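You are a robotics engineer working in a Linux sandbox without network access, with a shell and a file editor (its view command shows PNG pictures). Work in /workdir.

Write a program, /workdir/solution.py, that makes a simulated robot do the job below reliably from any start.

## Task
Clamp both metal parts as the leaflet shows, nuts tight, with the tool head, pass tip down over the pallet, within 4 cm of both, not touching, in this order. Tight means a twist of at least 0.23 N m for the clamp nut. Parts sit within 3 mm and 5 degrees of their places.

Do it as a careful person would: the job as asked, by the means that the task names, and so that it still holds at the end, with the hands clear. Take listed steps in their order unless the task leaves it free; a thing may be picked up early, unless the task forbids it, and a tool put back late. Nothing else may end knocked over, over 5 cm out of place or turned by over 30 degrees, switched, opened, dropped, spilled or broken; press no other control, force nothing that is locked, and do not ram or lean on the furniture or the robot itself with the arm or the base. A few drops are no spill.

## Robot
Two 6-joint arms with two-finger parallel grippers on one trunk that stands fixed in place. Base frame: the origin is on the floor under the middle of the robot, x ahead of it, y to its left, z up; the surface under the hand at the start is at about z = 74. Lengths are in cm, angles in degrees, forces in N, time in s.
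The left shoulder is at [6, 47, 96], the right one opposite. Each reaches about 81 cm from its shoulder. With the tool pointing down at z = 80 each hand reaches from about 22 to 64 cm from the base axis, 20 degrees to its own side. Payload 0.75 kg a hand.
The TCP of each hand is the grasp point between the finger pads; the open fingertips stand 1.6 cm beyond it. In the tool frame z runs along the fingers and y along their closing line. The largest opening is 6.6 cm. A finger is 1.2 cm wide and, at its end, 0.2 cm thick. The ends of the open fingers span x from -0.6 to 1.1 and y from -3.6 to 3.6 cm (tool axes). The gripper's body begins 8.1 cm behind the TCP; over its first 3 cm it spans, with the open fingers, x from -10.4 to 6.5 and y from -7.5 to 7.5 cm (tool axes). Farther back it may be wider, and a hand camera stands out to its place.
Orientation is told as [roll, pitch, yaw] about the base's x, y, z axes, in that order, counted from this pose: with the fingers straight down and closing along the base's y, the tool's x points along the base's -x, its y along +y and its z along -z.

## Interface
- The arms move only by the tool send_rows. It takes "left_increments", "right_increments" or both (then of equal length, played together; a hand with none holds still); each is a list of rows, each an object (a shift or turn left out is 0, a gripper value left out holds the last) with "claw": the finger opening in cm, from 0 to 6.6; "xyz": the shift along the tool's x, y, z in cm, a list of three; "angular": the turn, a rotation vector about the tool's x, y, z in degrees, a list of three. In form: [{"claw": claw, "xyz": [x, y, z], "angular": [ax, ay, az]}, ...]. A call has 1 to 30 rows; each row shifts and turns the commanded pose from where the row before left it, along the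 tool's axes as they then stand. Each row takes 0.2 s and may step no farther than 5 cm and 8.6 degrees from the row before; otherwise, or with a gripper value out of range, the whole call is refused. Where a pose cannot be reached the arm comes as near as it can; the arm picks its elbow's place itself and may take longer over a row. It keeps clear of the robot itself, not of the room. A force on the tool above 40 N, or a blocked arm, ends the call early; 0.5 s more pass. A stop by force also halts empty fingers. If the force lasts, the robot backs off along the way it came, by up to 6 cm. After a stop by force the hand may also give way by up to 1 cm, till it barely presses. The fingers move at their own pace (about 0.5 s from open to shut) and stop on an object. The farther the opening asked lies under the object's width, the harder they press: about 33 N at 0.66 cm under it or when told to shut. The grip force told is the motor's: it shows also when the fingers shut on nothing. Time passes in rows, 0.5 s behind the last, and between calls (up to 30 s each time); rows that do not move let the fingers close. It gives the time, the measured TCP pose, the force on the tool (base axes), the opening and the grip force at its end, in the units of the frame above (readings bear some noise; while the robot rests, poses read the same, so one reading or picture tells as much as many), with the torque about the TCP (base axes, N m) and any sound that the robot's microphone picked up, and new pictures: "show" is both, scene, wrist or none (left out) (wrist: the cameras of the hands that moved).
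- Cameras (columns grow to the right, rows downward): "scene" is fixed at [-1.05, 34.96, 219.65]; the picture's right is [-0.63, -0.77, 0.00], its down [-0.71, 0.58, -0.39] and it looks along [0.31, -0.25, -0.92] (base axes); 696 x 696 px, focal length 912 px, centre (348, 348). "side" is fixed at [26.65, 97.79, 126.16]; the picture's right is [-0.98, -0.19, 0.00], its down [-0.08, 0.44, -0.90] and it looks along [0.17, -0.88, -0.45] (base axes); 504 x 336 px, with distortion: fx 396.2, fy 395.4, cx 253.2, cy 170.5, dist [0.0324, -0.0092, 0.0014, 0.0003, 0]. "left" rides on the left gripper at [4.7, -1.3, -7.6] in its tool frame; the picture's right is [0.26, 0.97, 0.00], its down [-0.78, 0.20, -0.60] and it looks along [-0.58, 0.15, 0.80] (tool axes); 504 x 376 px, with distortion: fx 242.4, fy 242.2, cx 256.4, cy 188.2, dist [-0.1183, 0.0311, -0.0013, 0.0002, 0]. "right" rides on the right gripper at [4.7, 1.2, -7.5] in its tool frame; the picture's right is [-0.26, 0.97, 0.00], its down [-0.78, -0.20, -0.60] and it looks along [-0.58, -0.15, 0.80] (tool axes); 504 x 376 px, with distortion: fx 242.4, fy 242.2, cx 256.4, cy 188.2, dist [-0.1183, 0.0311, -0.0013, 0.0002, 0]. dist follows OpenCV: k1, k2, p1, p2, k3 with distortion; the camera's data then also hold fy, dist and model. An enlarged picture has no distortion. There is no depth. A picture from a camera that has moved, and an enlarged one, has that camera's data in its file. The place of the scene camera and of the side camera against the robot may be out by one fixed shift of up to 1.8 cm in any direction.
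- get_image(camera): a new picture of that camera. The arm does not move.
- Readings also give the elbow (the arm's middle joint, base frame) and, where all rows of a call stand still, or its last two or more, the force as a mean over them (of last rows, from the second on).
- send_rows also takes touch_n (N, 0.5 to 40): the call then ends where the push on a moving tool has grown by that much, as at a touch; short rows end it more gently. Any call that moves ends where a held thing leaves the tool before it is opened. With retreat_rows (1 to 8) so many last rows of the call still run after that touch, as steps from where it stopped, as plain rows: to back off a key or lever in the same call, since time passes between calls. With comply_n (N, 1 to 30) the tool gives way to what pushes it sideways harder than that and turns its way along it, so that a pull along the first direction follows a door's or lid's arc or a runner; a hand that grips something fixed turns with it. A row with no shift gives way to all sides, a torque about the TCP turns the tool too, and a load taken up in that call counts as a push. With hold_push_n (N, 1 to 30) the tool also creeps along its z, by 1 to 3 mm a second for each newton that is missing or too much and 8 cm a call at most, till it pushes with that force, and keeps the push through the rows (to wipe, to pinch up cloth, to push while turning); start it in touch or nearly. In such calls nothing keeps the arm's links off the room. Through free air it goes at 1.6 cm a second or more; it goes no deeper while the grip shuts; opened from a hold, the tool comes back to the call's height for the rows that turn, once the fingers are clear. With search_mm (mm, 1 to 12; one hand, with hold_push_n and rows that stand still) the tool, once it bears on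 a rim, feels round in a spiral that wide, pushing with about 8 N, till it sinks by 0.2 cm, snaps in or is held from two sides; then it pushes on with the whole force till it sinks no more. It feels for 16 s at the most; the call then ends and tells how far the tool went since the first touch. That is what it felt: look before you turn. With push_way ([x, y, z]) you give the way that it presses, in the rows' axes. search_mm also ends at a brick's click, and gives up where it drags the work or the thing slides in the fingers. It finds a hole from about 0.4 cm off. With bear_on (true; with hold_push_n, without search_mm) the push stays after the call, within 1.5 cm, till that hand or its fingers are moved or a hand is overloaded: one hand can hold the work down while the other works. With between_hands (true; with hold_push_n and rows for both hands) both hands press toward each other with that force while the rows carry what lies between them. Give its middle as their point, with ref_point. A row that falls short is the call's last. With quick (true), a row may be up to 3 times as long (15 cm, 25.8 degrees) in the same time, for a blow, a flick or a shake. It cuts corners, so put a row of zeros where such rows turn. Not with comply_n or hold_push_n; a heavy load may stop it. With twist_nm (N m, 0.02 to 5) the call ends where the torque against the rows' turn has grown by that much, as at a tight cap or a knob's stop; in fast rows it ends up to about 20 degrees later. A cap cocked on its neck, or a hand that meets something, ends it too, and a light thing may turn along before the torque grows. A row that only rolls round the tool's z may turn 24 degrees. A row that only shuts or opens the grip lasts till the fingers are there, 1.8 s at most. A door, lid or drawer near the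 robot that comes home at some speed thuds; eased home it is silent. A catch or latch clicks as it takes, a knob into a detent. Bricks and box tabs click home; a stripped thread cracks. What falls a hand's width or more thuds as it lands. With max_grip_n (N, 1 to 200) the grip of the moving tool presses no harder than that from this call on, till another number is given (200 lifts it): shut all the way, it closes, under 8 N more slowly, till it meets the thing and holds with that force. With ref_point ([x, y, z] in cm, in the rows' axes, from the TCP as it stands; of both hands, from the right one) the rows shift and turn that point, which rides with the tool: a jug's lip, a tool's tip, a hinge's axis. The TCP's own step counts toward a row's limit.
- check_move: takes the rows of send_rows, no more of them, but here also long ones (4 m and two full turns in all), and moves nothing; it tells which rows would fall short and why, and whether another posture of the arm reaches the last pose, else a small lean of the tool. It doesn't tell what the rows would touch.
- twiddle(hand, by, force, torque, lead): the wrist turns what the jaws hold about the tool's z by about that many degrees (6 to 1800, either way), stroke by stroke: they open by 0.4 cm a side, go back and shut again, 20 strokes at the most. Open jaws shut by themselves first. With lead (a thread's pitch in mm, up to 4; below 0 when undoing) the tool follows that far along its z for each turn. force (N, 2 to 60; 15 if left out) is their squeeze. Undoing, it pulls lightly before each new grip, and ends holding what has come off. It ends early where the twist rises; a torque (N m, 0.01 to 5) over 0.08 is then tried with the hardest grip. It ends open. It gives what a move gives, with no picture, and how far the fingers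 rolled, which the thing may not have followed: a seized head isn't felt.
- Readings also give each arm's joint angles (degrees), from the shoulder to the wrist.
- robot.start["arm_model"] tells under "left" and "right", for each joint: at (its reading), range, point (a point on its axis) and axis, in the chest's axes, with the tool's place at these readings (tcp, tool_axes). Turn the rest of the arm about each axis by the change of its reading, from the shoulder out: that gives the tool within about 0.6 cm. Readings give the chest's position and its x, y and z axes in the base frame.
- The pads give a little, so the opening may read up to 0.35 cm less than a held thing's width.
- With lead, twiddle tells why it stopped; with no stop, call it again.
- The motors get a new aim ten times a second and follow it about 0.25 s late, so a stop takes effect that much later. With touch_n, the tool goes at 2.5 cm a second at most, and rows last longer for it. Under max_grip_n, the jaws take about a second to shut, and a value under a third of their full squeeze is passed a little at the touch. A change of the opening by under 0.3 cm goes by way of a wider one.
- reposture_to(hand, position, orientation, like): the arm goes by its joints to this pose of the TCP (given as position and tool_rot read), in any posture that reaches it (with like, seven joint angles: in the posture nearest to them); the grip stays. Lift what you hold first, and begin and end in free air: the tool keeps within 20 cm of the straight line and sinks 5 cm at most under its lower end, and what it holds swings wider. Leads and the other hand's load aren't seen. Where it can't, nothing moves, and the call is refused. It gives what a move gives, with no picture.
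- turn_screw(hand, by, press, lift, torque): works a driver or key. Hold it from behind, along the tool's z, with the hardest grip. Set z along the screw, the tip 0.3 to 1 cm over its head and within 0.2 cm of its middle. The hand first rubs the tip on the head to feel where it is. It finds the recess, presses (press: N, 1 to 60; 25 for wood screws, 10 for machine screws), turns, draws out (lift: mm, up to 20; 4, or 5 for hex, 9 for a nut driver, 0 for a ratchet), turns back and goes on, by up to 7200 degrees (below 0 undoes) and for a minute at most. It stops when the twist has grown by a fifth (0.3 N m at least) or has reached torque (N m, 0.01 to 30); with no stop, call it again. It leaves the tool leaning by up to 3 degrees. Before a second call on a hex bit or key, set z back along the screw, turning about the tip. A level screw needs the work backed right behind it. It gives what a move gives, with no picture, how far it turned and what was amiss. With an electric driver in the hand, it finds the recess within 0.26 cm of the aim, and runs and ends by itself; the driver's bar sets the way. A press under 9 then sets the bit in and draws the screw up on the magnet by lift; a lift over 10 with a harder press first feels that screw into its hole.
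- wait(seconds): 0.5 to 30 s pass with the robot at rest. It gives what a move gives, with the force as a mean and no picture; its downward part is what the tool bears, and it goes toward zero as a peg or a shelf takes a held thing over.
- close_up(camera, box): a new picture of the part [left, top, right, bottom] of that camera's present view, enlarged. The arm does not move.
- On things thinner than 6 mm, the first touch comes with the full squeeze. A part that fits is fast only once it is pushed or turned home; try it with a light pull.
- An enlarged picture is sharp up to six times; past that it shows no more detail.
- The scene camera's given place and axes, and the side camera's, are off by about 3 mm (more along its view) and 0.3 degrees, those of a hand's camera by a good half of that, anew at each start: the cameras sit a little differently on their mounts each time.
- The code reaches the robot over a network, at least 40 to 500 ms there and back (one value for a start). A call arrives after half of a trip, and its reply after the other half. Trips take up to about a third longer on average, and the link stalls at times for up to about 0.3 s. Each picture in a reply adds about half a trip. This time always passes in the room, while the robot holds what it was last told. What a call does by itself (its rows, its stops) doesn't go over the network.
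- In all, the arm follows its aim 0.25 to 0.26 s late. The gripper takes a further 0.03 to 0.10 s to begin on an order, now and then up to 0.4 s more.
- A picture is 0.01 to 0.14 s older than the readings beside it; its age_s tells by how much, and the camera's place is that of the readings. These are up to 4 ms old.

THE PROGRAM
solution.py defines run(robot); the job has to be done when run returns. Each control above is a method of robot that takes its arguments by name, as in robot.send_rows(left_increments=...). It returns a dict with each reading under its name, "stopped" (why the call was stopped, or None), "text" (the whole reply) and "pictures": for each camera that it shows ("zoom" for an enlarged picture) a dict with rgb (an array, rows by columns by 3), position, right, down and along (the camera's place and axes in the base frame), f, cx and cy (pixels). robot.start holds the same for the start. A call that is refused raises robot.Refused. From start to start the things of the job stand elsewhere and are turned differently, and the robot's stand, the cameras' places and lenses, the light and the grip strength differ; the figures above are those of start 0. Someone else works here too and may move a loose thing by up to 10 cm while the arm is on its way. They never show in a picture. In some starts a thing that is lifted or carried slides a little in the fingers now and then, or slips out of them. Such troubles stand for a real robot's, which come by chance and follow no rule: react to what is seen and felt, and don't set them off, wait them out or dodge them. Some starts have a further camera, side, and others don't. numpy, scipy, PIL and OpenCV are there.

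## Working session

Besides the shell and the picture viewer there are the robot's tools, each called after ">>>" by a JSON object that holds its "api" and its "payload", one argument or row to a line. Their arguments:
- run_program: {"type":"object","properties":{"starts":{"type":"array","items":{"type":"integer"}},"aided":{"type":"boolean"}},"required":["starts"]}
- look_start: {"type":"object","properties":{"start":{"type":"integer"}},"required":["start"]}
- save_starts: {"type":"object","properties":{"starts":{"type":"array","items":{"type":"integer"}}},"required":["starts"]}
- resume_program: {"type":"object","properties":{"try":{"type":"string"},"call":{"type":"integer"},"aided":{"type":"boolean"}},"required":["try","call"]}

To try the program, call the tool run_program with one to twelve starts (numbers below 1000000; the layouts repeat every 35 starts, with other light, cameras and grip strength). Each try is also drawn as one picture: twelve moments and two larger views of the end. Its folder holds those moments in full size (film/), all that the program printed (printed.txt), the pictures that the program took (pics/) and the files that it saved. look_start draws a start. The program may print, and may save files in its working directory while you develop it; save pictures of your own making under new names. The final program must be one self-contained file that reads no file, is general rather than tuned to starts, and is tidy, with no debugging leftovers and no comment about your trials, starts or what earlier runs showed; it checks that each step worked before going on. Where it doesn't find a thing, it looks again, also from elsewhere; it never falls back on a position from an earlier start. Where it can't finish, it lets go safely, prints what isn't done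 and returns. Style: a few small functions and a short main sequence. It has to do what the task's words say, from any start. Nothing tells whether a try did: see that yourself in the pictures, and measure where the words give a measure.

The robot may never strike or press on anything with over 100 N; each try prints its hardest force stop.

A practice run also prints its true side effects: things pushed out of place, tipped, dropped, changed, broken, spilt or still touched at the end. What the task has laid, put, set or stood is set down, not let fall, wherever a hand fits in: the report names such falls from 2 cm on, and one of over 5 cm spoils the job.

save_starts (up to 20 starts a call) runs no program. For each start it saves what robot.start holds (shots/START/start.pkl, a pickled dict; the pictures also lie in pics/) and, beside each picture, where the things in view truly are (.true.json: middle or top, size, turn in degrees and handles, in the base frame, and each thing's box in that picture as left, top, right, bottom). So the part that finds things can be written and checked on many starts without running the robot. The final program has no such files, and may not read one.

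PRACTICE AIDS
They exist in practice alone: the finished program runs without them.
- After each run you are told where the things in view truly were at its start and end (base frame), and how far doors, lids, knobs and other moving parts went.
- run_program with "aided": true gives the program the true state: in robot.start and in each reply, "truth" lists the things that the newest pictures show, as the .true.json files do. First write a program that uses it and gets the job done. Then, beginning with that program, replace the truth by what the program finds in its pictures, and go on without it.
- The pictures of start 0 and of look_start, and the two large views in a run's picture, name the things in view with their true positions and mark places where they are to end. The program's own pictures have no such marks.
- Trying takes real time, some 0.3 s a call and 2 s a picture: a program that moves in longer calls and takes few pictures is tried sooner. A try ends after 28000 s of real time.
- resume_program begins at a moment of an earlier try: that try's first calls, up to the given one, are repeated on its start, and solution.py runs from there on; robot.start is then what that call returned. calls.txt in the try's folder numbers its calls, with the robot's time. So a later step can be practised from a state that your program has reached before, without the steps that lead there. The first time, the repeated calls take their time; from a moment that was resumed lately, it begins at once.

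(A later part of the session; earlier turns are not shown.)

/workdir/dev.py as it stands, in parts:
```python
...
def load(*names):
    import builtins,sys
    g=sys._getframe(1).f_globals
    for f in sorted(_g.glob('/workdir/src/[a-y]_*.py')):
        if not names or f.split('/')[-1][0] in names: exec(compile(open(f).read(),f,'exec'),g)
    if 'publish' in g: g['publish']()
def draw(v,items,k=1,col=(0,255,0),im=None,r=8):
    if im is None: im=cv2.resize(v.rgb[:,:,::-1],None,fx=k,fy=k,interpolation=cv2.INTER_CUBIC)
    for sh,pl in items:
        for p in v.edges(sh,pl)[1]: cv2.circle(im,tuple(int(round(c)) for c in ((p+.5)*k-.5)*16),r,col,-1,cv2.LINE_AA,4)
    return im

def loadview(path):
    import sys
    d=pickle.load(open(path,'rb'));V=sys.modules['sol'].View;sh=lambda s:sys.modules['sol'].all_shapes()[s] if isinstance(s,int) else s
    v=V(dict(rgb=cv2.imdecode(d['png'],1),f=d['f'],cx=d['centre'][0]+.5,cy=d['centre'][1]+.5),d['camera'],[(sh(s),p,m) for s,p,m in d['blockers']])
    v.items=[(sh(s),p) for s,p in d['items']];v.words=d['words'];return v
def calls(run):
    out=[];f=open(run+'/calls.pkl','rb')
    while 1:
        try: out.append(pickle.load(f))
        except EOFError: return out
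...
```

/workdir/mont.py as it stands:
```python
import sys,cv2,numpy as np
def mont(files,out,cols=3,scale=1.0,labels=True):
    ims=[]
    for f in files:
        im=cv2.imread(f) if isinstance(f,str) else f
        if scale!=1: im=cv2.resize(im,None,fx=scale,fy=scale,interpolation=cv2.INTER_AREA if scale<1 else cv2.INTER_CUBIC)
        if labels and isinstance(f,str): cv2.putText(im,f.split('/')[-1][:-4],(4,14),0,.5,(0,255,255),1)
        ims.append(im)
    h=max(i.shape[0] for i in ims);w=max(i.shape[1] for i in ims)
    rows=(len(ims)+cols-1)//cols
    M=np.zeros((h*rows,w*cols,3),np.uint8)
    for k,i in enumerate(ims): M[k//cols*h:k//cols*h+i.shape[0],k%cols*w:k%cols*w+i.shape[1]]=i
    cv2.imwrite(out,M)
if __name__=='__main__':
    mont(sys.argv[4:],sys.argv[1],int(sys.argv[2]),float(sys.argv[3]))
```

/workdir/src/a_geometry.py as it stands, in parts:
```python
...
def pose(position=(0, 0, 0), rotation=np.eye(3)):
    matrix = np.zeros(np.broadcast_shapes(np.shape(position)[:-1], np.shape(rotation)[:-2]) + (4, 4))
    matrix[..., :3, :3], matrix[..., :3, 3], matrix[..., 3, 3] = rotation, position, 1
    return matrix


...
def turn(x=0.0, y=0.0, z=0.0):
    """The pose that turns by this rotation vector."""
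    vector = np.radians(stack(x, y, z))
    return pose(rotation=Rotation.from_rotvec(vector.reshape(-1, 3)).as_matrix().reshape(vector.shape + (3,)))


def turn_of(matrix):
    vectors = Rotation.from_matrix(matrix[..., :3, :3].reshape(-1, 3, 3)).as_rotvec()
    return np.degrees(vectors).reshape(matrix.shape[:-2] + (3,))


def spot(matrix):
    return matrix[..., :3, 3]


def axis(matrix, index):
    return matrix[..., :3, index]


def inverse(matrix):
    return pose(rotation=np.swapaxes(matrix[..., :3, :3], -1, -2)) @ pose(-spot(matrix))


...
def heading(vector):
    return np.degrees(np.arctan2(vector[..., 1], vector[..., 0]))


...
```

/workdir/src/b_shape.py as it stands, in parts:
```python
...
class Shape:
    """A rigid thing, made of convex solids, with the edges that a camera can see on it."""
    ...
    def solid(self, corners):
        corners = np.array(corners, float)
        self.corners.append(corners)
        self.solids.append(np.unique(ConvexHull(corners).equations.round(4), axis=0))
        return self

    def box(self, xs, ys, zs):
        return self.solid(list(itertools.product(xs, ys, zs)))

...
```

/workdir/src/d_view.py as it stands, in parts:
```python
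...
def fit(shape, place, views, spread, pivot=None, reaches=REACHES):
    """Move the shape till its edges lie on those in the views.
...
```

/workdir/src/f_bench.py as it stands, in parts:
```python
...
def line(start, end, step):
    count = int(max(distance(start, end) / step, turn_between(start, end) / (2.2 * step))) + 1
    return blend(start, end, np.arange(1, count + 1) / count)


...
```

View /workdir/view/a.png

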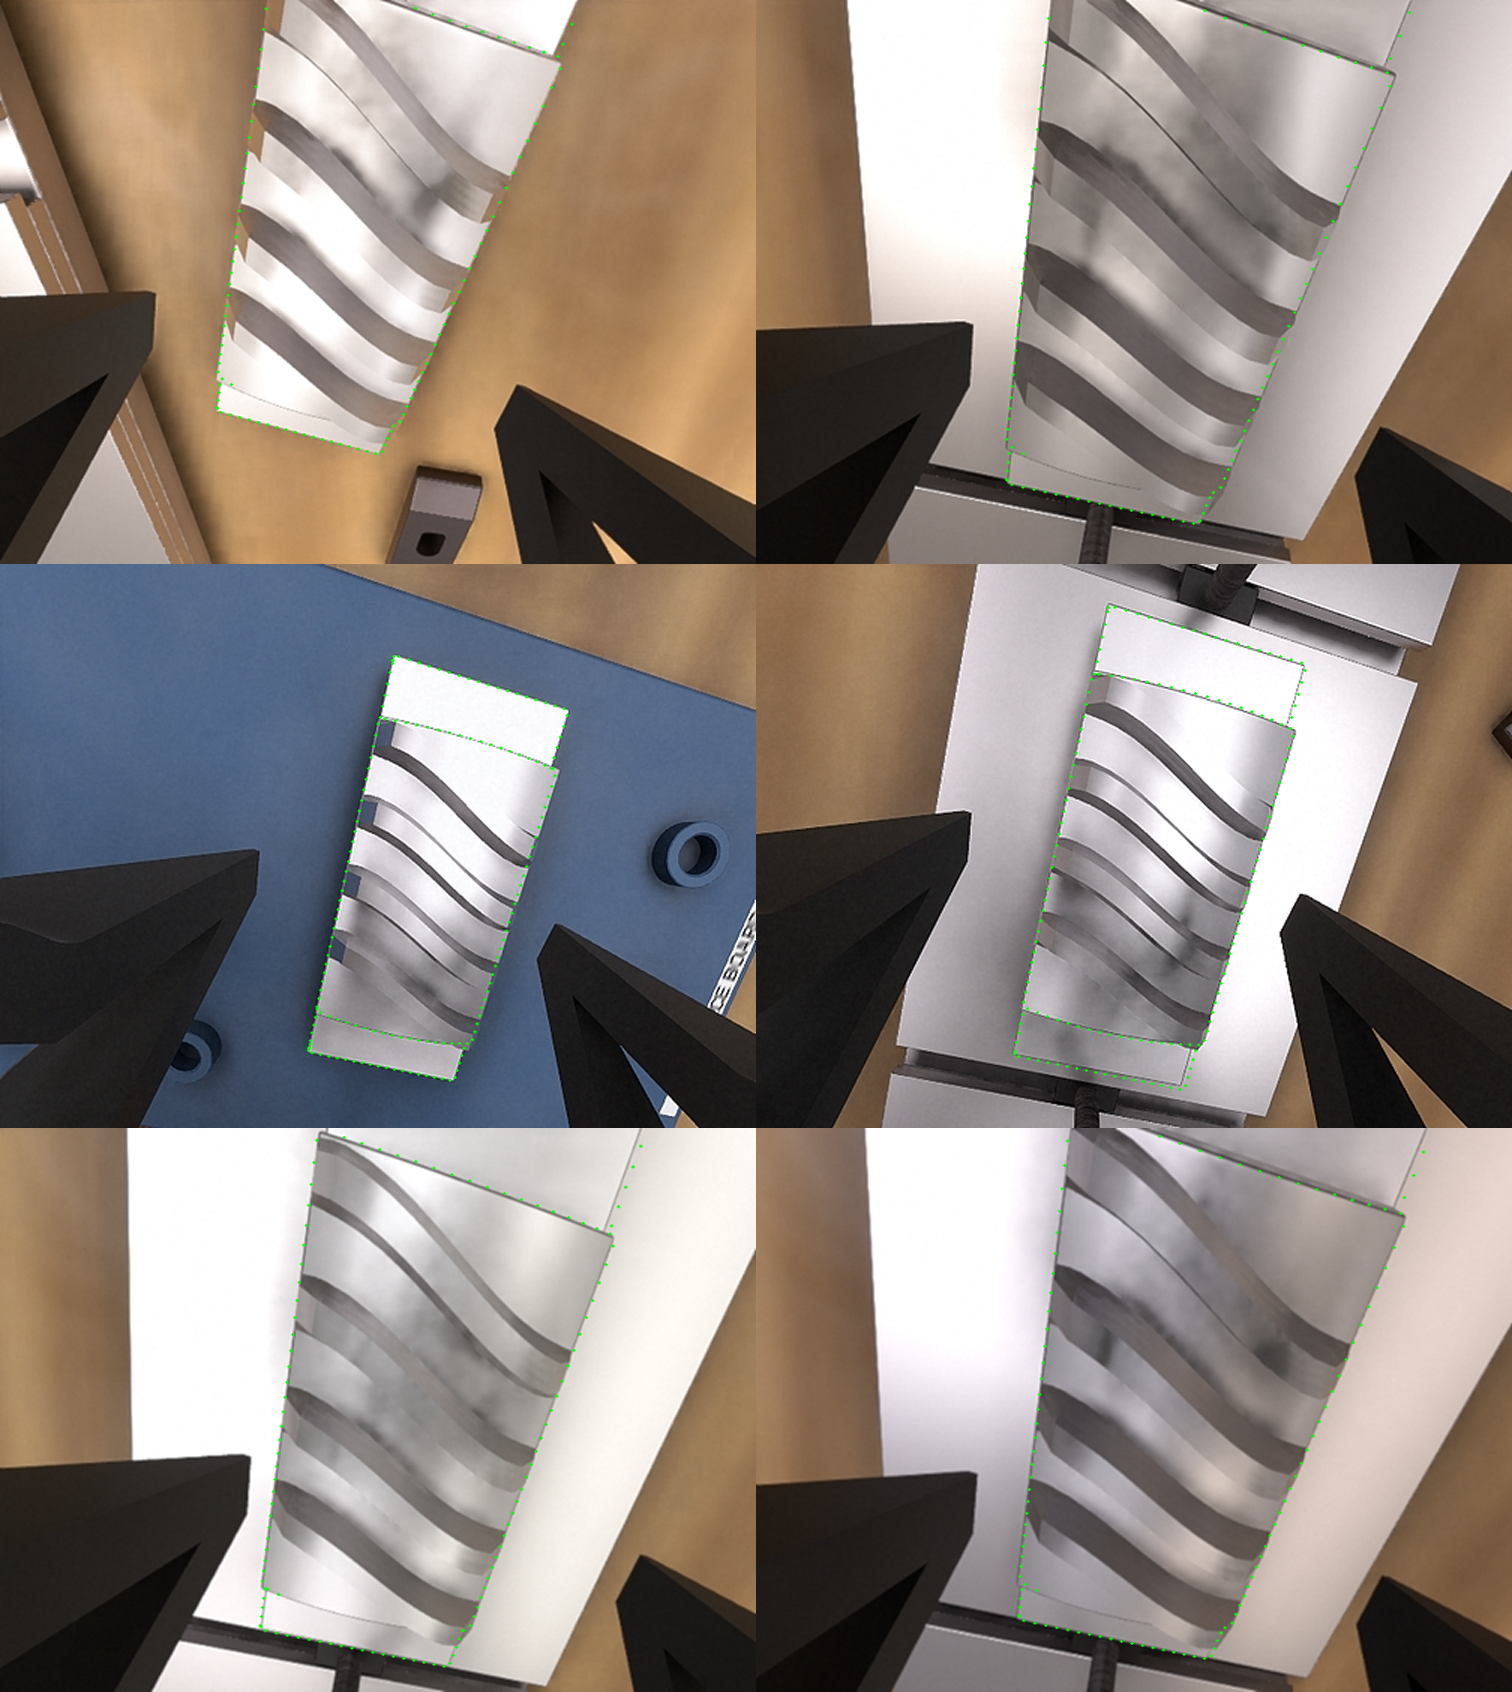

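```bash
cd /workdir; cat > /tmp/x.py <<'E'
from dev import *; load()
import re,glob
V=[]
for s in (0,1,3,5,7,15,17):
    L=[l for l in open(f'runs/012_start{s}/log.txt') if '] thing tread insert' in l]
    for k,l in enumerate([L[0],L[-1]]):
        v=loadview(f'runs/012_start{s}/dbg/{int(l.split("#")[1]):03d}.pkl');pl=v.items[0][1];w=v.words
        if k==1:
            R=turn(*w[5]);seat=inverse(R)@pl;seat[:3,3]=spot(pl)-w[4];V.append((v,seat,[.05,.05,.02,.15,.15,1],s))
        else:
            z=74 if pl[2,3]<74.4 else 74.8
            V.append((v,pose((*spot(pl)[:2],z))@turn(z=heading(axis(pl,0))),[.3,.3,.1,.5,.5,2],s))
def shp(zs,zc,hl,hw,lw,lz,ll):
    shape = Shape(0.3).box((-ll, ll), (-lw, lw), (0, lz))
    arc = [(y, zc - (zc-zs) * (y / hw) ** 2) for y in np.linspace(-hw, hw, 7)]
    shape.solid([(x, y, z) for x in (-hl, hl) for y, z in arc + [(-hw, lz), (hw, lz)]])
    shape.solid([(x, y * side, z) for x in (-4.0, 4.0) for side in (-1, 1) for y, z in ((2.5, 2), (2, 3.2), (0.7, 3.7))])
    shape.line((-ll, -lw, 0), (ll, -lw, 0), (ll, lw, 0), (-ll, lw, 0), closed=True)
    for s in (-1, 1):
        shape.line((hl * s, -lw, lz), (ll * s, -lw, lz), (ll * s, lw, lz), (hl * s, lw, lz))
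        shape.line(*((hl * s, y, z) for y, z in arc)).line((-hl, hw * s, zs), (hl, hw * s, zs))
    return shape
def score(p):
    sh=shp(*p);return np.array([fit(sh,pl,[v],sp,reaches=(4,3,2,1.5)).support for v,pl,sp,_ in V])
p=np.array([2.3,3.0,4.5,2.7,2.7,1.4,6.3]);best=score(p).mean();print(score([2,2.75,4.5,2.7,2.7,1.4,6.3]).round(2),best)
for st in (.15,.07,.03):
    for _ in range(2):
        for i in (0,1,2,3,4,5,6):
            for d in (st,-st):
                q=p.copy();q[i]+=d;sc=score(q).mean()
                if sc>best: best,p=sc,q;break
    print(st,p,best)
print(score(p).round(2))
sh=shp(*p);ims=[]
for v,pl,sp,s in V[2:10]:
    f=fit(sh,pl,[v],[.4,.4,.3,2,2,8]);print(s,(spot(f.place)-spot(pl)).round(2),turn_of(f.place@inverse(pl)).round(1),f.support);ims.append(draw(v,[(sh,f.place)],1,r=12))
mont(ims[:6],'view/a.png',3)
E
time python3 - < /tmp/x.py
```

```text
[0.63 0.69 0.77 0.63 0.77 0.63 0.71 0.65 0.65 0.54 0.66 0.62 0.73 0.56] 0.7684588630976446
0.15 [2.3 2.7 4.5 2.7 2.7 1.4 6.3] 0.8058944208942609
0.07 [2.23 2.77 4.5  2.7  2.7  1.33 6.3 ] 0.8112535004744041
0.03 [2.23 2.77 4.47 2.7  2.7  1.33 6.3 ] 0.814766072414911
[0.87 0.84 0.84 0.76 0.86 0.79 0.84 0.85 0.79 0.7  0.8  0.87 0.77 0.83]
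1 [-0.02 -0.06  0.05] [-0.5  0.1 -0. ] 0.8369942356311878
1 [ 0.07 -0.09  0.03] [-0.7 -0.3 -0.2] 0.7668548351740535
3 [0.01 0.01 0.1 ] [-0.2 -0.1  0.2] 0.8541919024243256
3 [ 0.06 -0.07 -0.03] [-0.5  0.3  0.6] 0.8196529434450931
5 [ 0.02 -0.05 -0.04] [-0.3 -0.1  0.1] 0.8156653037395593
5 [ 0.04 -0.06  0.11] [-0.5  0.8 -0.2] 0.8827944973069259
7 [0.01 0.   0.09] [ 0.6 -0.3  0. ] 0.7959324650981121
7 [ 0.01 -0.07 -0.1 ] [ 1.5 -1.1 -0. ] 0.7012605189119187
real	0m18.058s
user	0m17.933s
sys	0m0.106s
```

View /workdir/view/a.png

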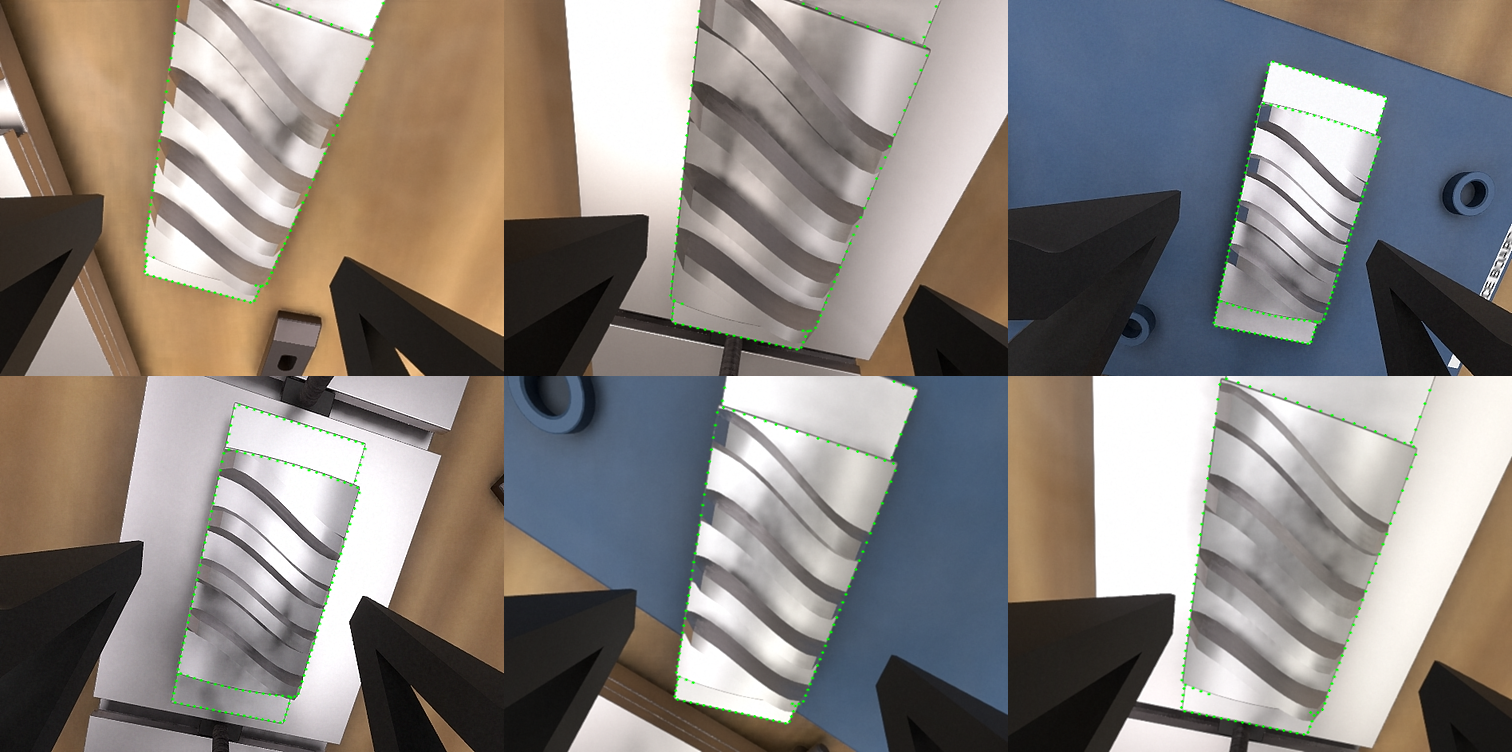

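```bash
cd /workdir; for s in 0 1 7 17; do echo == $s; awk '/turning/{n++} n==1' runs/012_start$s/log.txt | grep "turning\|stroke\|] nut" | cut -c1-130 | head -13; done; cat > /tmp/x.py <<'E'
from dev import *; load()
import re,glob,collections
for run in sorted(glob.glob('runs/012_start*')):
    C=calls(run);f=max(max(c[2].get('left_finger_force',0),c[2].get('right_finger_force',0)) for c in C)
    snd=collections.Counter(str(c[2].get('sound')) for c in C if c[2].get('sound'))
    print(run,f,dict(snd))
print(C[20][2].keys())
E
python3 - < /tmp/x.py
```

```text
== 0
[817 898s] turning left 0.00 [-36.23  33.97  84.43  -0.29  64.87   0.16]
[824 913s] stroke 0.09 2.70 [ 0.04  0.09 -0.36] [-0.8, 2.2, 1.5] None
[825 920s] stroke 0.01 2.69 [-0.01  0.08 -0.47] [-7.1, 4.5, 0.2] None
[826 928s] stroke 0.03 2.62 [ 0.02  0.09 -0.56] [0.0, -1.3, 0.4] None
[827 935s] stroke 0.04 2.64 [ 0.03  0.08 -0.60] [-1.0, 0.0, -0.6] None
[828 942s] stroke 0.11 2.70 [-0.01  0.11 -0.69] [0.9, 0.0, 0.8] None
[829 950s] stroke 0.04 2.69 [-0.06  0.09 -0.72] [-8.9, 6.5, 0.5] None
[830 958s] stroke 0.00 2.62 [-0.07  0.09 -0.77] [1.2, -1.3, 0.8] None
[831 965s] stroke 0.22 2.62 [ 0.32  0.14 -0.75] [-2.4, 4.4, -1.6] None
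[832 971s] stroke 0.05 0.00 [-2.12 -0.30 -0.98] [-7.2, 4.0, 0.8] stopped in row 22 (left hand): the force on the tool passed its l
[836 975s] nut 0.18 [ 0.04 -0.03  0.60] #372
== 1
[511 611s] turning left 0.00 [-48.25  28.28  94.15  -2.26  57.74  -1.26]
[519 635s] stroke 0.04 2.64 [ 0.05  0.02 -0.56] [-0.3, 0.9, 1.6] None
[520 642s] stroke 0.02 2.64 [ 0.08  0.01 -0.60] [3.7, -4.7, 0.5] None
[521 650s] stroke 0.03 2.67 [ 0.01  0.01 -0.69] [-0.8, -0.7, 0.3] None
[522 657s] stroke 0.08 2.71 [-0.05  0.02 -0.74] [-3.2, 3.2, 0.0] None
[523 664s] stroke 0.06 2.71 [-0.04  0.02 -0.78] [1.1, -1.8, -1.2] None
[524 672s] stroke 0.04 2.64 [-0.06  0.03 -0.78] [-3.2, 2.2, -0.5] None
[525 679s] stroke 0.05 2.64 [ 0.00  0.01 -0.81] [-6.0, 6.1, 1.3] None
[526 686s] stroke 0.42 2.64 [ 0.01  0.04 -0.82] [-3.6, 3.3, -0.5] None
[527 692s] stroke 0.04 0.00 [-1.84  0.15 -0.89] [-2.5, 3.7, 0.9] stopped in row 23 (left hand): the held thing left the tool; the 
[531 697s] nut 0.50 [0.03 0.01 0.08] #245
== 7
[670 978s] turning left 0.00 [-48.07  46.76  60.32   3.27  73.78  -1.08]
[678 1005s] stroke 0.08 2.62 [-0.02  0.14 -0.56] [-7.9, 5.2, 2.1] None
[679 1012s] stroke 0.07 2.62 [ 0.09  0.12 -0.66] [3.6, -4.5, 2.7] None
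[680 1020s] stroke 0.10 2.62 [-0.00  0.11 -0.86] [-5.6, 3.3, 0.7] None
[681 1027s] stroke 0.06 2.62 [ 0.12  0.12 -0.92] [0.4, -3.8, -1.1] None
[682 1034s] stroke 0.10 2.62 [ 0.08  0.12 -1.00] [7.1, -9.6, 2.5] None
[683 1042s] stroke 0.06 2.62 [ 0.04  0.12 -0.97] [-12.2, 11.3, 0.1] None
[684 1049s] stroke 0.03 2.66 [ 0.05  0.12 -1.04] [-2.8, 0.6, 0.2] None
[685 1056s] stroke 0.22 2.70 [ 0.02  0.12 -1.06] [-7.9, 7.4, -1.3] None
[686 1062s] stroke 0.03 0.00 [ 0.18 -0.90 -0.75] [-6.0, 5.7, -1.1] stopped in row 24 (left hand): the held thing left the tool; th
[690 1068s] nut 0.17 [-0.03  0.02  0.47] #310
== 17
[461 576s] turning left 0.00 [-37.18  43.29  66.94  -0.95  71.11   0.24]
[468 591s] stroke 0.03 2.65 [-0.12 -0.12 -0.56] [5.8, -6.5, 3.8] None
[469 599s] stroke 0.09 2.65 [-0.04 -0.11 -0.67] [7.0, -6.8, 3.1] None
[470 607s] stroke 0.11 2.69 [-0.17 -0.11 -0.73] [-6.6, 2.8, -0.4] None
[471 614s] stroke 0.06 2.70 [-0.26 -0.12 -0.90] [5.2, -6.2, 4.2] None
[472 622s] stroke 0.02 2.65 [-0.17 -0.11 -0.95] [-5.8, 2.2, -0.1] None
[473 630s] stroke 0.12 2.65 [-0.17 -0.11 -0.98] [1.5, -3.0, 0.1] None
[474 637s] stroke 0.06 2.65 [-0.16 -0.09 -1.03] [10.3, -10.4, 0.8] None
[475 645s] stroke 0.51 2.65 [-0.31 -0.10 -1.10] [2.9, -6.3, -0.1] None
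[476 651s] stroke 0.06 0.00 [-0.30 -1.50 -0.63] [4.9, -3.9, 0.4] stopped in row 26 (left hand): the held thing left the tool; the 
[480 656s] nut 0.16 [0.02 0.03 0.27] #221
runs/012_start0 33.8 {}
runs/012_start1 32.8 {}
runs/012_start15 27.8 {}
runs/012_start17 33.7 {}
runs/012_start3 32.8 {}
runs/012_start5 33.8 {}
runs/012_start7 32.8 {}
runs/012_start9 29.7 {}
dict_keys(['stopped', 'text', '0.89 times; it has an f, cx and cy of its own', 'pictures'])
```

```bash
cd /workdir; awk '/SAVED/{n++} n>=2' runs/012_start9/log.txt | cut -c1-150 | head -60; echo; grep -n "PLAN\|TROUBLE\|STOPPED\|FAILED" runs/012_start5/log.txt | cut -c1-150 | head -60
```

```text
[171 193s] SAVED
[171 193s] PLAN dowel pin [26.84 26.03 74.72] 0.40 5.85 left 43.63 None
[174 201s] thing dowel pin 0.69 109 [0.53 0.31 0.00] [ 0.00 -2.00  0.02] #103
[176 202s] thing dowel pin 0.69 109 [ 0.00 -0.00 -0.04] [0.00 0.03 0.07] #104
[177 203s] at grasp [ 5.65  0.49 -6.21] [-0.66 -1.07 -0.47]
[178 204s] gripped 0.00 1.20 23.10
[179 206s] TROUBLE the fingers missed the dowel pin
[181 210s] survey [27.38 26.34 74.00]  #105
[182 210s] blob [26.90 25.97 74.00] 1.29 dowel pin [26.83 26.03 74.69] 0.38 #106
[182 210s] PLAN dowel pin [26.83 26.03 74.69] 0.38 6.14 left 42.98 None
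[184 217s] thing dowel pin 0.66 111 [ 0.40  0.28 -0.08] [-0.07 -3.11  0.04] #107
[186 218s] thing dowel pin 0.72 111 [ 0.04 -0.01  0.02] [ 0.00  0.05 -0.07] #108
[187 219s] at grasp [-4.88 -0.04 -4.05] [-2.75  2.71  2.27]
[188 220s] gripped 0.00 1.20 23.00
[189 223s] TROUBLE the fingers missed the dowel pin
[191 227s] survey [27.28 26.30 74.00]  #109
[192 227s] blob [26.89 26.12 74.00] 1.29 dowel pin [26.83 26.04 74.70] 0.39 #110
[192 227s] PLAN dowel pin [26.83 26.04 74.70] 0.39 8.36 left 1.84 [28.63 -2.65 74.60]
[194 232s] thing dowel pin 0.56 109 [ 0.03 -0.04 -0.35] [-0.20 -6.35 -0.64] #111
[194 232s] rival 0.35 dowel pin 0.36 [-0.01 -0.07 -0.06] -0.08
[196 235s] thing dowel pin 0.63 108 [-0.04  0.06  0.27] [0.06 3.42 0.55] #112
[197 237s] at grasp [-0.00 -0.04  0.04] [-0.03 -1.59 -0.16]
[198 238s] gripped 1.06 1.20 29.00
[200 240s] held dowel pin 0.65 0.65 81 [ 0.04 -0.01 -0.04] [0.02 0.38 0.58] #113
[202 244s] held dowel pin 0.71 0.71 81 [-0.01  0.01  0.06] [-0.02  0.37 -0.21] #114
[204 246s] held dowel pin 0.64 0.64 81 [ 0.01 -0.01 -0.07] [-0.01 -0.38 -0.07] #115
[205 248s] down [ 0.12 -0.31  0.33] [-8.9, 13.3, 11.7]
[209 253s] thing dowel pin 0.62 108 [0.22 0.10 0.07] [ 0.39  0.47 -0.26] #116
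[209 253s] rival 0.41 dowel pin 0.41 [0.34 0.02 0.09] 0.07
[209 253s] PLAN dowel pin [27.85 -2.20 74.60] 0.39 5.17 left 45.04 None
[211 257s] thing dowel pin 0.74 111 [0.46 0.23 0.18] [-0.53 -1.25  0.36] #117
[213 259s] thing dowel pin 0.75 111 [0.02 0.00 0.04] [ 0.05  0.08 -0.03] #118
[214 260s] at grasp [-4.77  0.49 -3.76] [-0.11  0.39 -0.45]
[215 262s] gripped 0.00 1.20 22.40
[216 264s] TROUBLE the fingers missed the dowel pin
[218 268s] survey [28.33 -1.97 74.00]  #119
[219 268s] blob [27.86 -2.10 74.00] 1.22 heel post [32.34 -0.15 75.26] 0.49 #120
[219 268s] blob [27.86 -2.10 74.00] 1.22 dowel pin [27.90 -2.20 74.60] 0.40 #121
[219 268s] PLAN dowel pin [27.90 -2.20 74.60] 0.40 7.00 left 44.89 None
[221 275s] thing dowel pin 0.67 109 [0.49 0.25 0.29] [ 0.01 -0.86  0.14] #122
[223 277s] thing dowel pin 0.74 57 [0.01 0.04 0.30] [ 0.08 -0.05  0.00] #123
[224 278s] at grasp [ 7.16  0.29 -4.63] [  1.48   1.36 -14.43]
[225 279s] gripped 0.00 1.20 23.10
[226 282s] TROUBLE the fingers missed the dowel pin
[228 286s] survey [28.40 -1.91 74.00]  #124
[229 286s] blob [27.80 -2.15 74.00] 1.23 heel post [32.30 -0.17 75.26] 0.45 #125
[229 286s] blob [27.80 -2.15 74.00] 1.23 dowel pin [27.88 -2.23 74.59] 0.42 #126
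[229 286s] PLAN dowel pin [27.88 -2.23 74.59] 0.42 8.24 left 45.56 None
[231 293s] thing dowel pin 0.71 113 [0.43 0.25 0.19] [-0.19 -0.78 -0.37] #127
[233 294s] thing dowel pin 0.68 111 [-0.01  0.00  0.02] [0.03 0.05 0.07] #128
[234 295s] at grasp [-4.88 -0.38 -4.22] [-0.11 -0.73 -0.88]
[235 297s] gripped 0.00 1.20 22.20
[236 299s] TROUBLE the fingers missed the dowel pin
[238 304s] survey [28.31 -1.97 74.00]  #129
[239 304s] blob [27.85 -2.15 74.00] 1.18 heel post [32.30 -0.19 75.26] 0.46 #130
[239 304s] blob [27.85 -2.15 74.00] 1.18 dowel pin [27.88 -2.25 74.59] 0.41 #131
[239 304s] PLAN dowel pin [27.88 -2.25 74.59] 0.41 8.43 left 0.72 [28.63 -2.65 74.60]
[241 308s] thing dowel pin 0.58 110 [-0.05  0.01  0.06] [ 0.40  0.67 -0.45] #132
[241 308s] rival 0.39 dowel pin 0.32 [ 0.01 -0.05  0.13] -0.15
[243 311s] thing dowel pin 0.62 108 [-0.03 -0.02  0.11] [-0.03 -0.05  0.04] #133

92:[136 160s] PLAN dowel pin [42.72 48.26 75.32] 0.69 0.01 left 0.36 None
113:[162 190s] PLAN dowel pin [54.31 22.58 75.30] 0.79 0.03 left 0.17 None
134:[188 217s] PLAN tread insert [41.59 32.17 76.75] 0.63 0.15 left 0.93 None
155:[215 247s] PLAN hub blank [59.89 50.13 76.29] 0.55 0.60 left 8.91 None
177:[241 281s] PLAN heel post [32.75 41.12 76.06] 0.87 0.11 left 0.35 None
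207:[276 324s] PLAN heel post [49.75 25.56 75.10] 0.51 9.35 left 0.73 [32.59 11.63 75.10]
212:[284 337s] TROUBLE the fingers missed the heel post
215:[288 341s] PLAN heel post [49.33 25.54 75.26] 0.38 9.41 left 1.23 [32.76  4.50 75.10]
226:[305 371s] PLAN heel post [31.32  3.04 75.10] 0.38 5.14 right 45.18 None
305:[389 476s] TROUBLE the heel post does not go in
310:[398 491s] PLAN heel post [ 60.32 -12.12  75.10] 0.38 9.55 right 23.11 [32.59  5.13 75.10]
320:[415 515s] PLAN heel post [31.98  4.44 75.10] 0.38 5.18 right 45.45 None
398:[496 612s] TROUBLE the heel post does not go in
403:[505 628s] PLAN heel post [ 60.23 -12.34  75.10] 0.38 9.53 right 23.01 [32.59  5.13 75.10]
413:[522 652s] PLAN heel post [32.11  4.96 75.10] 0.38 5.17 right 45.37 None
492:[606 740s] PLAN long strap [ 47.78 -21.52  75.72] 0.57 3.58 right 7.66 [30.00 -0.60 74.00]
495:[609 748s] TROUBLE the long strap is not where it was
502:[615 751s] PLAN long strap [ 51.18 -19.39  75.58] 0.69 3.77 right 11.55 [30.00  3.90 74.00]
512:[632 782s] PLAN long strap [29.94  4.62 74.61] 0.69 0.14 left 0.22 None
539:[665 825s] PLAN short strap [ 30.83 -22.62  75.83] 0.42 6.60 right 22.80 None
542:[668 835s] TROUBLE the short strap is not where it was
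548:[673 840s] PLAN short strap [ 34.12 -20.92  75.57] 0.56 2.13 right 14.07 None
551:[675 848s] PLAN short strap [ 34.12 -21.00  75.69] 0.55 2.06 right 20.47 None
554:[677 851s] PLAN short strap [ 34.12 -20.95  75.74] 0.51 1.44 right 21.27 None
557:[679 853s] PLAN short strap [ 34.13 -20.93  75.70] 0.52 1.47 right 21.61 None
560:[681 855s] PLAN short strap [ 34.10 -21.02  75.59] 0.57 2.07 right 20.78 None
589:[714 893s] PLAN long strap [ 54.55 -12.05  74.66] 0.64 1.14 right 6.64 None
618:[748 932s] PLAN clamp nut [ 38.77 -29.83  76.08] 0.74 3.02 right 0.09 [31.50  0.00 74.00]
630:[765 958s] PLAN clamp nut [31.68  0.31 75.28] 0.74 0.01 left 0.47 None
675:[831 1118s] FAILED a nut does not come tight
```

```bash
cd /workdir; cat > /tmp/x.py <<'E'
from dev import *; load()
np.set_printoptions(precision=1,suppress=True,linewidth=150)
C=calls('runs/012_start9')
for c in (173,175,177,186,187,210,212,214):
    n,kw,r=C[c]
    if n=='send_rows': print(c,len(kw['left_increments']),r['left_position'],r['left_tool_rot'],r['left_joint angles'],r['left_wrist_force'],(r['stopped'] or '')[:200])
print(C[177][2]['text'][:700])
C=calls('runs/012_start5')
for c,(n,kw,r) in enumerate(C):
    if r.get('stopped'): 
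        s='left' if 'left_increments' in kw else 'right';print(c,s,r[s+'_position'],r['stopped'][:90])
E
python3 - < /tmp/x.py; sed -n 207,240p runs/012_start5/log.txt | cut -c1-150
```

```text
173 26 [24.94, 25.92, 84.03] [1.1, 44.4, -177.2] [76.9, 5.6, 0.0, 148.6, -75.1, 45.2, -36.0] [-0.7, -4.9, 1.7] 
175 11 [24.93, 25.95, 84.01] [1.1, 44.4, -177.2] [76.9, 5.6, 0.0, 148.6, -75.1, 45.1, -36.0] [-0.1, -5.9, -1.0] 
177 15 [24.92, 25.97, 84.0] [1.0, 44.3, -177.2] [76.9, 5.6, 0.0, 148.6, -75.1, 45.1, -36.0] [0.4, -5.5, -0.9] 
187 12 [26.27, 26.45, 82.43] [4.7, -42.8, -1.0] [73.0, 9.8, 0.0, 146.7, -75.7, 43.7, 140.4] [0.0, -1.2, 5.1] 
210 11 [27.95, -0.85, 82.23] [-2.1, -44.6, -25.5] [76.8, 32.9, 0.0, 102.8, -72.7, 33.3, 110.3] [11.7, -16.0, -6.0] 
212 8 [27.88, -0.91, 82.27] [-2.0, -44.7, -26.0] [76.9, 32.9, 0.0, 102.9, -73.1, 33.2, 110.4] [10.0, -5.0, 2.6] 
214 12 [27.87, -0.9, 82.26] [-2.0, -44.7, -26.0] [76.9, 32.9, 0.0, 102.9, -73.1, 33.2, 110.4] [9.7, -4.7, 4.0] 
time_s: 203.0
left_position: [24.92, 25.97, 84.0]
left_tool_rot: [1.0, 44.3, -177.2]
left_wrist_force: [0.4, -5.5, -0.9]
left_wrist_torque: [0.15, -0.22, 0.1]
left_grip_width: 2.96
left_finger_force: 0.1
left_joint angles: [76.9, 5.6, 0.0, 148.6, -75.1, 45.1, -36.0]
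left_elbow: [8.0, 38.39, 125.32]
left hand out of reach, approached as far as the arm can: row 1 (row 1: the arm would meet the robot's body; short by 1.0 cm and 1.0 degrees)
right_position: [33.38, -55.42, 98.02]
right_tool_rot: [7.7, 7.7, 2.7]
right_wrist_force: [0.4, -1.6, -0.4]
right_wrist_torque: [0.04, 0.01, 0.01]
right_grip_width: 6.59
right_finger_force: 0.0
right_joint angles: [-19.9, -4.9, 0.0, 111.8, 4.1, 83.1, -23.0]

337 right [43.81, -12.44, 80.41] stopped in row 3 (right hand): the force on the tool passed its limit at 40 N (the reading
339 right [44.08, -12.35, 80.52] stopped in row 5 (right hand): the force on the tool passed its limit at 40 N (the reading
349 right [43.91, -12.25, 80.17] stopped in row 5 (right hand): the force on the tool passed its limit at 40 N (the reading
351 right [44.17, -12.28, 80.3] stopped in row 6 (right hand): the force on the tool passed its limit at 40 N (the reading
361 right [43.7, -12.43, 80.48] stopped in row 3 (right hand): the force on the tool passed its limit at 40 N (the reading
363 right [43.95, -12.27, 80.55] stopped in row 4 (right hand): the force on the tool passed its limit at 40 N (the reading
373 right [43.85, -12.26, 80.43] stopped in row 4 (right hand): the force on the tool passed its limit at 40 N (the reading
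375 right [44.12, -12.26, 80.51] stopped in row 5 (right hand): the force on the tool passed its limit at 40 N (the reading
386 right [43.52, -12.34, 80.09] stopped in row 5 (right hand): the force on the tool passed its limit at 41 N (the reading
387 right [44.28, -12.13, 80.33] stopped in row 9 (right hand): the force on the tool passed its limit at 40 N (the reading
464 right [43.86, -12.33, 81.38] stopped in row 4 (right hand): the force on the tool passed its limit at 40 N (the reading
468 right [43.87, -12.28, 81.27] stopped in row 6 (right hand): the force on the tool passed its limit at 40 N (the reading
470 right [43.99, -12.23, 81.27] stopped in row 3 (right hand): the force on the tool passed its limit at 40 N (the reading
476 right [43.75, -12.45, 81.41] stopped in row 4 (right hand): the force on the tool passed its limit at 40 N (the reading
479 right [44.04, -12.38, 81.41] stopped in row 10 (right hand): the force on the tool passed its limit at 40 N (the readin
480 right [44.17, -12.33, 81.46] stopped in row 10 (right hand): the force on the tool passed its limit at 40 N (the readin
482 right [44.22, -12.31, 81.46] stopped in row 2 (right hand): the force on the tool passed its limit at 40 N (the reading
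488 right [43.96, -12.41, 81.42] stopped in row 4 (right hand): the force on the tool passed its limit at 40 N (the reading
492 right [43.9, -12.34, 81.22] stopped in row 4 (right hand): the force on the tool passed its limit at 40 N (the reading
494 right [44.05, -12.32, 81.25] stopped in row 3 (right hand): the force on the tool passed its limit at 40 N (the reading
805 left [41.9, 18.92, 82.37] stopped in row 23 (left hand): the force on the tool passed its limit at 45 N (the reading
816 left [41.81, 19.79, 82.25] stopped in row 23 (left hand): the force on the tool passed its limit at 50 N (the reading
827 left [44.55, 21.82, 82.38] stopped in row 29 (left hand): the held thing left the tool; the commanded pose is now the
828 left [43.35, 23.2, 82.31] stopped in row 8 (left hand): the force on the tool passed its limit at 56 N (the readings
[276 324s] PLAN heel post [49.75 25.56 75.10] 0.51 9.35 left 0.73 [32.59 11.63 75.10]
[279 330s] thing heel post 0.67 144 [-0.18 -0.04 -0.03] [ 0.29 -0.03 -0.23] #148
[281 332s] thing heel post 0.64 143 [0.01 0.00 0.04] [ 0.19 -0.00 -0.06] #149
[282 334s] at grasp [-0.11  0.08 -0.09] [0.03 0.07 0.31]
[283 336s] gripped 1.50 1.00 32.40
[284 337s] TROUBLE the fingers missed the heel post
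[287 341s] survey [49.57 25.52 74.00]  #150
[288 341s] blob [49.40 25.46 74.00] 1.37 heel post [49.33 25.54 75.26] 0.38 #151
[288 341s] PLAN heel post [49.33 25.54 75.26] 0.38 9.41 left 1.23 [32.76  4.50 75.10]
[290 349s] thing heel post 0.39 165 [-0.03  0.25 -0.49] [ 8.76  0.26 -2.31] #152
[290 349s] rival 0.32 heel post 0.28 [ 0.01  0.13 -0.04] -0.14
[292 352s] thing heel post 0.45 121 [-0.04 -0.09  0.22] [-4.64 -0.30  1.88] #153
[293 354s] at grasp [ 0.02 -0.03  0.08] [ 0.23 -1.73  0.12]
[294 356s] gripped 0.85 1.00 33.30
[296 357s] held heel post 0.68 0.68 134 [ 0.12  0.01 -0.24] [0.00 2.74 0.18] #154
[298 362s] held heel post 0.69 0.69 134 [-0.01 -0.01  0.02] [ 0.01 -0.19  0.21] #155
[300 364s] held heel post 0.63 0.63 134 [ 0.00  0.00 -0.00] [ 0.00 -0.06  0.02] #156
[301 367s] down [ 0.03 -0.02 -0.02] [2.6, -1.7, 11.4]
[305 371s] thing heel post 0.62 162 [-0.21 -1.34  0.02] [-0.09 -0.11  4.41] #157
[305 371s] PLAN heel post [31.32  3.04 75.10] 0.38 5.14 right 45.18 None
[309 386s] thing heel post 0.79 137 [ 0.31 -0.02  0.28] [-0.02 -0.40 -0.15] #158
[311 388s] thing heel post 0.83 130 [-0.01  0.01 -0.01] [-0.00  0.05  0.09] #159
[312 390s] at grasp [0.00 0.11 0.01] [-0.10  0.08 -0.24]
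[313 392s] gripped 2.05 2.20 32.90
[315 393s] held heel post 0.81 0.81 98 [ 0.08 -0.01 -0.04] [-0.01 -0.04 -0.01] #160
[317 399s] pallet right 0.91 185 [-0.55  0.43  0.15] [0.30 0.10 0.49] #161
[319 401s] held heel post 0.87 0.87 98 [ 0.02  0.00 -0.01] [0.01 0.24 0.01] #162
[320 401s] pallet right 0.89 124 [-0.03  0.00 -0.03] [-0.10  0.00 -0.03] #163
[320 401s] lined [-0.07  0.37  2.85] [0.57 0.04 0.22]
[322 403s] held heel post 0.86 0.86 98 [-0.00  0.00 -0.00] [-0.04 -0.08 -0.04] #164
[323 403s] pallet right 0.93 136 [ 0.01 -0.02 -0.02] [-0.03 -0.01  0.00] #165
[323 403s] lined [0.02 0.15 1.96] [ 0.05 -0.01 -0.05]
[324 404s] centred [ 0.23 -0.16  0.40] [-0.51 -0.31 -0.50]
[325 406s] centred [-0.11 -0.06  0.06] [-0.18  0.31 -0.16]
```

```bash
cd /workdir; cat > /tmp/x.py <<'E'
from dev import *; load()
import glob
np.set_printoptions(precision=1,suppress=True,linewidth=150)
C=calls('runs/012_start5')
for c in (316,318,321,324,325,326,327,329,332,335,336,337):
    n,kw,r=C[c]
    if n=='send_rows': print(c,len(kw['right_increments']),r['right_position'],r['right_joint angles'],r['right_wrist_force'],(r['stopped'] or '')[:20])
# phantom force against elbow angle, in free moves
rows=[]
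for run in sorted(glob.glob('runs/012_start*')):
    for c,(n,kw,r) in enumerate(calls(run)):
        if n!='send_rows':continue
        s='left' if 'left_increments' in kw else 'right'
        if r[s+'_position'][2]>83: rows.append((r[s+'_joint angles'][3],np.linalg.norm(r[s+'_wrist_force'])))
        if 'out of reach' in r['text'] and 'start9' not in run: print(run,c,[l for l in r['text'].split('\n') if 'out of reach' in l][0][-90:])
R=np.array(rows)
for a in range(25,150,10):
    m=(R[:,0]>=a)&(R[:,0]<a+10)
    if m.any(): print(a,m.sum(),np.percentile(R[m,1],[50,90,100]))
E
python3 - < /tmp/x.py; D=runs/012_start5/dbg; python3 mont.py view/a.png 3 1 $D/149.jpg $D/153.jpg $D/164.jpg $D/165.jpg $D/166.jpg $D/168.jpg
```

```text
316 24 [43.52, -13.41, 82.44] [27.3, 33.2, 0.0, 101.8, 65.7, 44.1, 70.5] [3.0, 1.8, 4.5] 
318 4 [43.21, -12.52, 81.05] [28.3, 35.5, 0.0, 101.2, 68.2, 43.4, 67.3] [-10.1, -7.2, 5.9] 
321 3 [43.29, -12.69, 80.17] [28.2, 36.6, 0.0, 101.1, 68.8, 42.7, 66.4] [2.2, 1.7, 2.7] 
324 3 [43.46, -12.83, 79.82] [28.2, 36.9, 0.0, 101.2, 68.8, 41.9, 66.4] [1.6, -0.4, 4.0] 
325 3 [43.16, -12.74, 79.48] [28.2, 37.4, 0.0, 101.2, 69.3, 42.5, 65.8] [-2.8, -0.4, 3.7] 
326 2 [43.11, -12.73, 79.47] [28.2, 37.5, 0.0, 101.2, 69.4, 42.7, 65.3] [-11.5, -7.0, 6.6] 
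327 7 [43.53, -12.12, 79.19] [28.3, 38.8, 0.0, 100.1, 71.9, 42.9, 62.5] [-17.0, -10.0, 19.4] 
329 5 [43.74, -11.8, 81.62] [28.5, 35.8, 0.0, 100.1, 70.0, 43.5, 65.7] [9.3, 5.6, -9.9] 
336 6 [43.76, -12.49, 80.41] [23.2, 43.4, 0.0, 103.4, 94.5, 57.7, 40.1] [-20.1, -9.0, 29.0] 
337 6 [43.81, -12.44, 80.41] [23.2, 43.5, 0.0, 103.1, 94.2, 57.8, 40.7] [-0.1, 1.3, 3.3] stopped in row 3 (ri
runs/012_start0 190  row 1 (row 1: joint 6 at its end (1 is at the shoulder); short by 0.8 cm and 2.0 degrees)
runs/012_start0 833  row 7 (row 7: joint 6 at its end (1 is at the shoulder); short by 0.2 cm and 8.0 degrees)
runs/012_start0 844  row 5 (row 5: joint 6 at its end (1 is at the shoulder); short by 0.2 cm and 5.0 degrees)
runs/012_start0 855 row 7 (row 7: joint 6 at its end (1 is at the shoulder); short by 0.1 cm and 23.0 degrees)
runs/012_start1 355 can: row 19 (row 19: the arm would meet the robot's body; short by 0.6 cm and 0.0 degrees)
runs/012_start1 357 m can: row 1 (row 1: the arm would meet the robot's body; short by 0.6 cm and 0.0 degrees)
runs/012_start1 359 m can: row 2 (row 2: the arm would meet the robot's body; short by 0.3 cm and 0.0 degrees)
runs/012_start1 539  row 7 (row 7: joint 6 at its end (1 is at the shoulder); short by 0.1 cm and 6.0 degrees)
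runs/012_start1 550  row 4 (row 4: joint 6 at its end (1 is at the shoulder); short by 0.1 cm and 4.0 degrees)
runs/012_start15 584  row 5 (row 5: joint 2 at its end (1 is at the shoulder); short by 3.1 cm and 6.0 degrees)
runs/012_start15 707 row 7 (row 7: joint 6 at its end (1 is at the shoulder); short by 0.1 cm and 10.0 degrees)
runs/012_start15 718 row 6 (row 6: joint 6 at its end (1 is at the shoulder); short by 0.1 cm and 23.0 degrees)
runs/012_start15 729 row 6 (row 6: joint 6 at its end (1 is at the shoulder); short by 0.2 cm and 24.0 degrees)
runs/012_start3 255  row 1 (row 1: joint 2 at its end (1 is at the shoulder); short by 0.8 cm and 1.0 degrees)
runs/012_start3 731 row 7 (row 7: joint 6 at its end (1 is at the shoulder); short by 0.1 cm and 11.0 degrees)
25 1 [16.6 16.6 16.6]
35 65 [28.2 35.1 39.1]
45 220 [22.8 29.5 34.8]
55 183 [20.6 26.3 34.5]
65 109 [ 9.3 23.8 30.5]
75 105 [16.9 20.2 25. ]
85 141 [ 9.7 19.  31.4]
95 57 [15.1 18.5 28.8]
105 44 [14.2 15.6 16.1]
115 21 [13.1 16.5 17.7]
125 47 [12.4 13.6 14.2]
135 1 [14.1 14.1 14.1]
145 5 [5.2 5.8 6. ]
```

View /workdir/view/a.png

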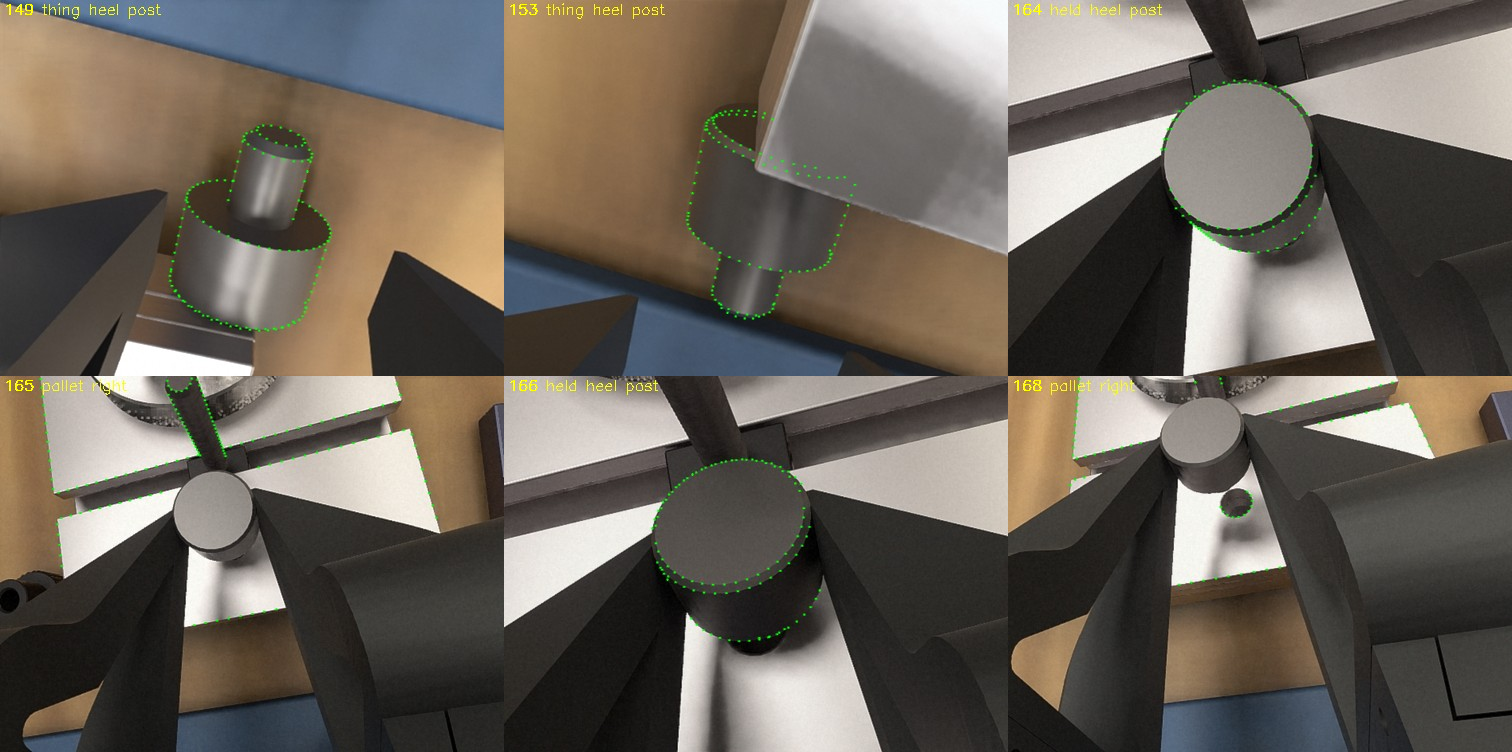

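```bash
cd /workdir; ls runs/012_start5 runs/012_start5/film; cat runs/012_start5/printed.txt | tail -5; grep STOCK runs/012_start5/log.txt | tr ' ' '\n' | tr '\n' ' ' | cut -c1-900; python3 mont.py view/a.png 4 0.55 runs/012_start5/film/*.png
```

```text
runs/012_start5:
calls.pkl
calls.txt
dbg
film
film.png
log.txt
pics
printed.txt
solution.py
state

runs/012_start5/film:
00_0s.png
01_40s.png
02_94s.png
03_132s.png
04_186s.png
05_259s.png
06_406s.png
07_560s.png
08_690s.png
09_807s.png
10_993s.png
11_1122s.png
FAILED a nut does not come tight
[136 160s] STOCK long strap[ 54.5 -12.   74.7]/1/0.64 clamp nut[ 34.4 -12.   75.4]/180/0.62 clamp nut[ 59.8 -17.9  75.3]/0/0.62 clamp nut[ 35.3 -31.6  76.1]/0/0.77 short strap[ 30.8 -22.6  75.8]/4/0.42 tool head[ 31.  -31.2  76.9]/84/0.76 long strap[ 47.8 -21.5  75.7]/8/0.57 dowel pin[54.3 22.6 75.3]/0/0.79 dowel pin[42.7 48.3 75.3]/0/0.69 tread insert[41.6 32.2 76.7]/1/0.63 heel post[32.7 41.1 76.1]/0/0.87 heel post[49.7 25.6 75.1]/89/0.51 hub blank[59.9 50.1 76.3]/6/0.55 
```

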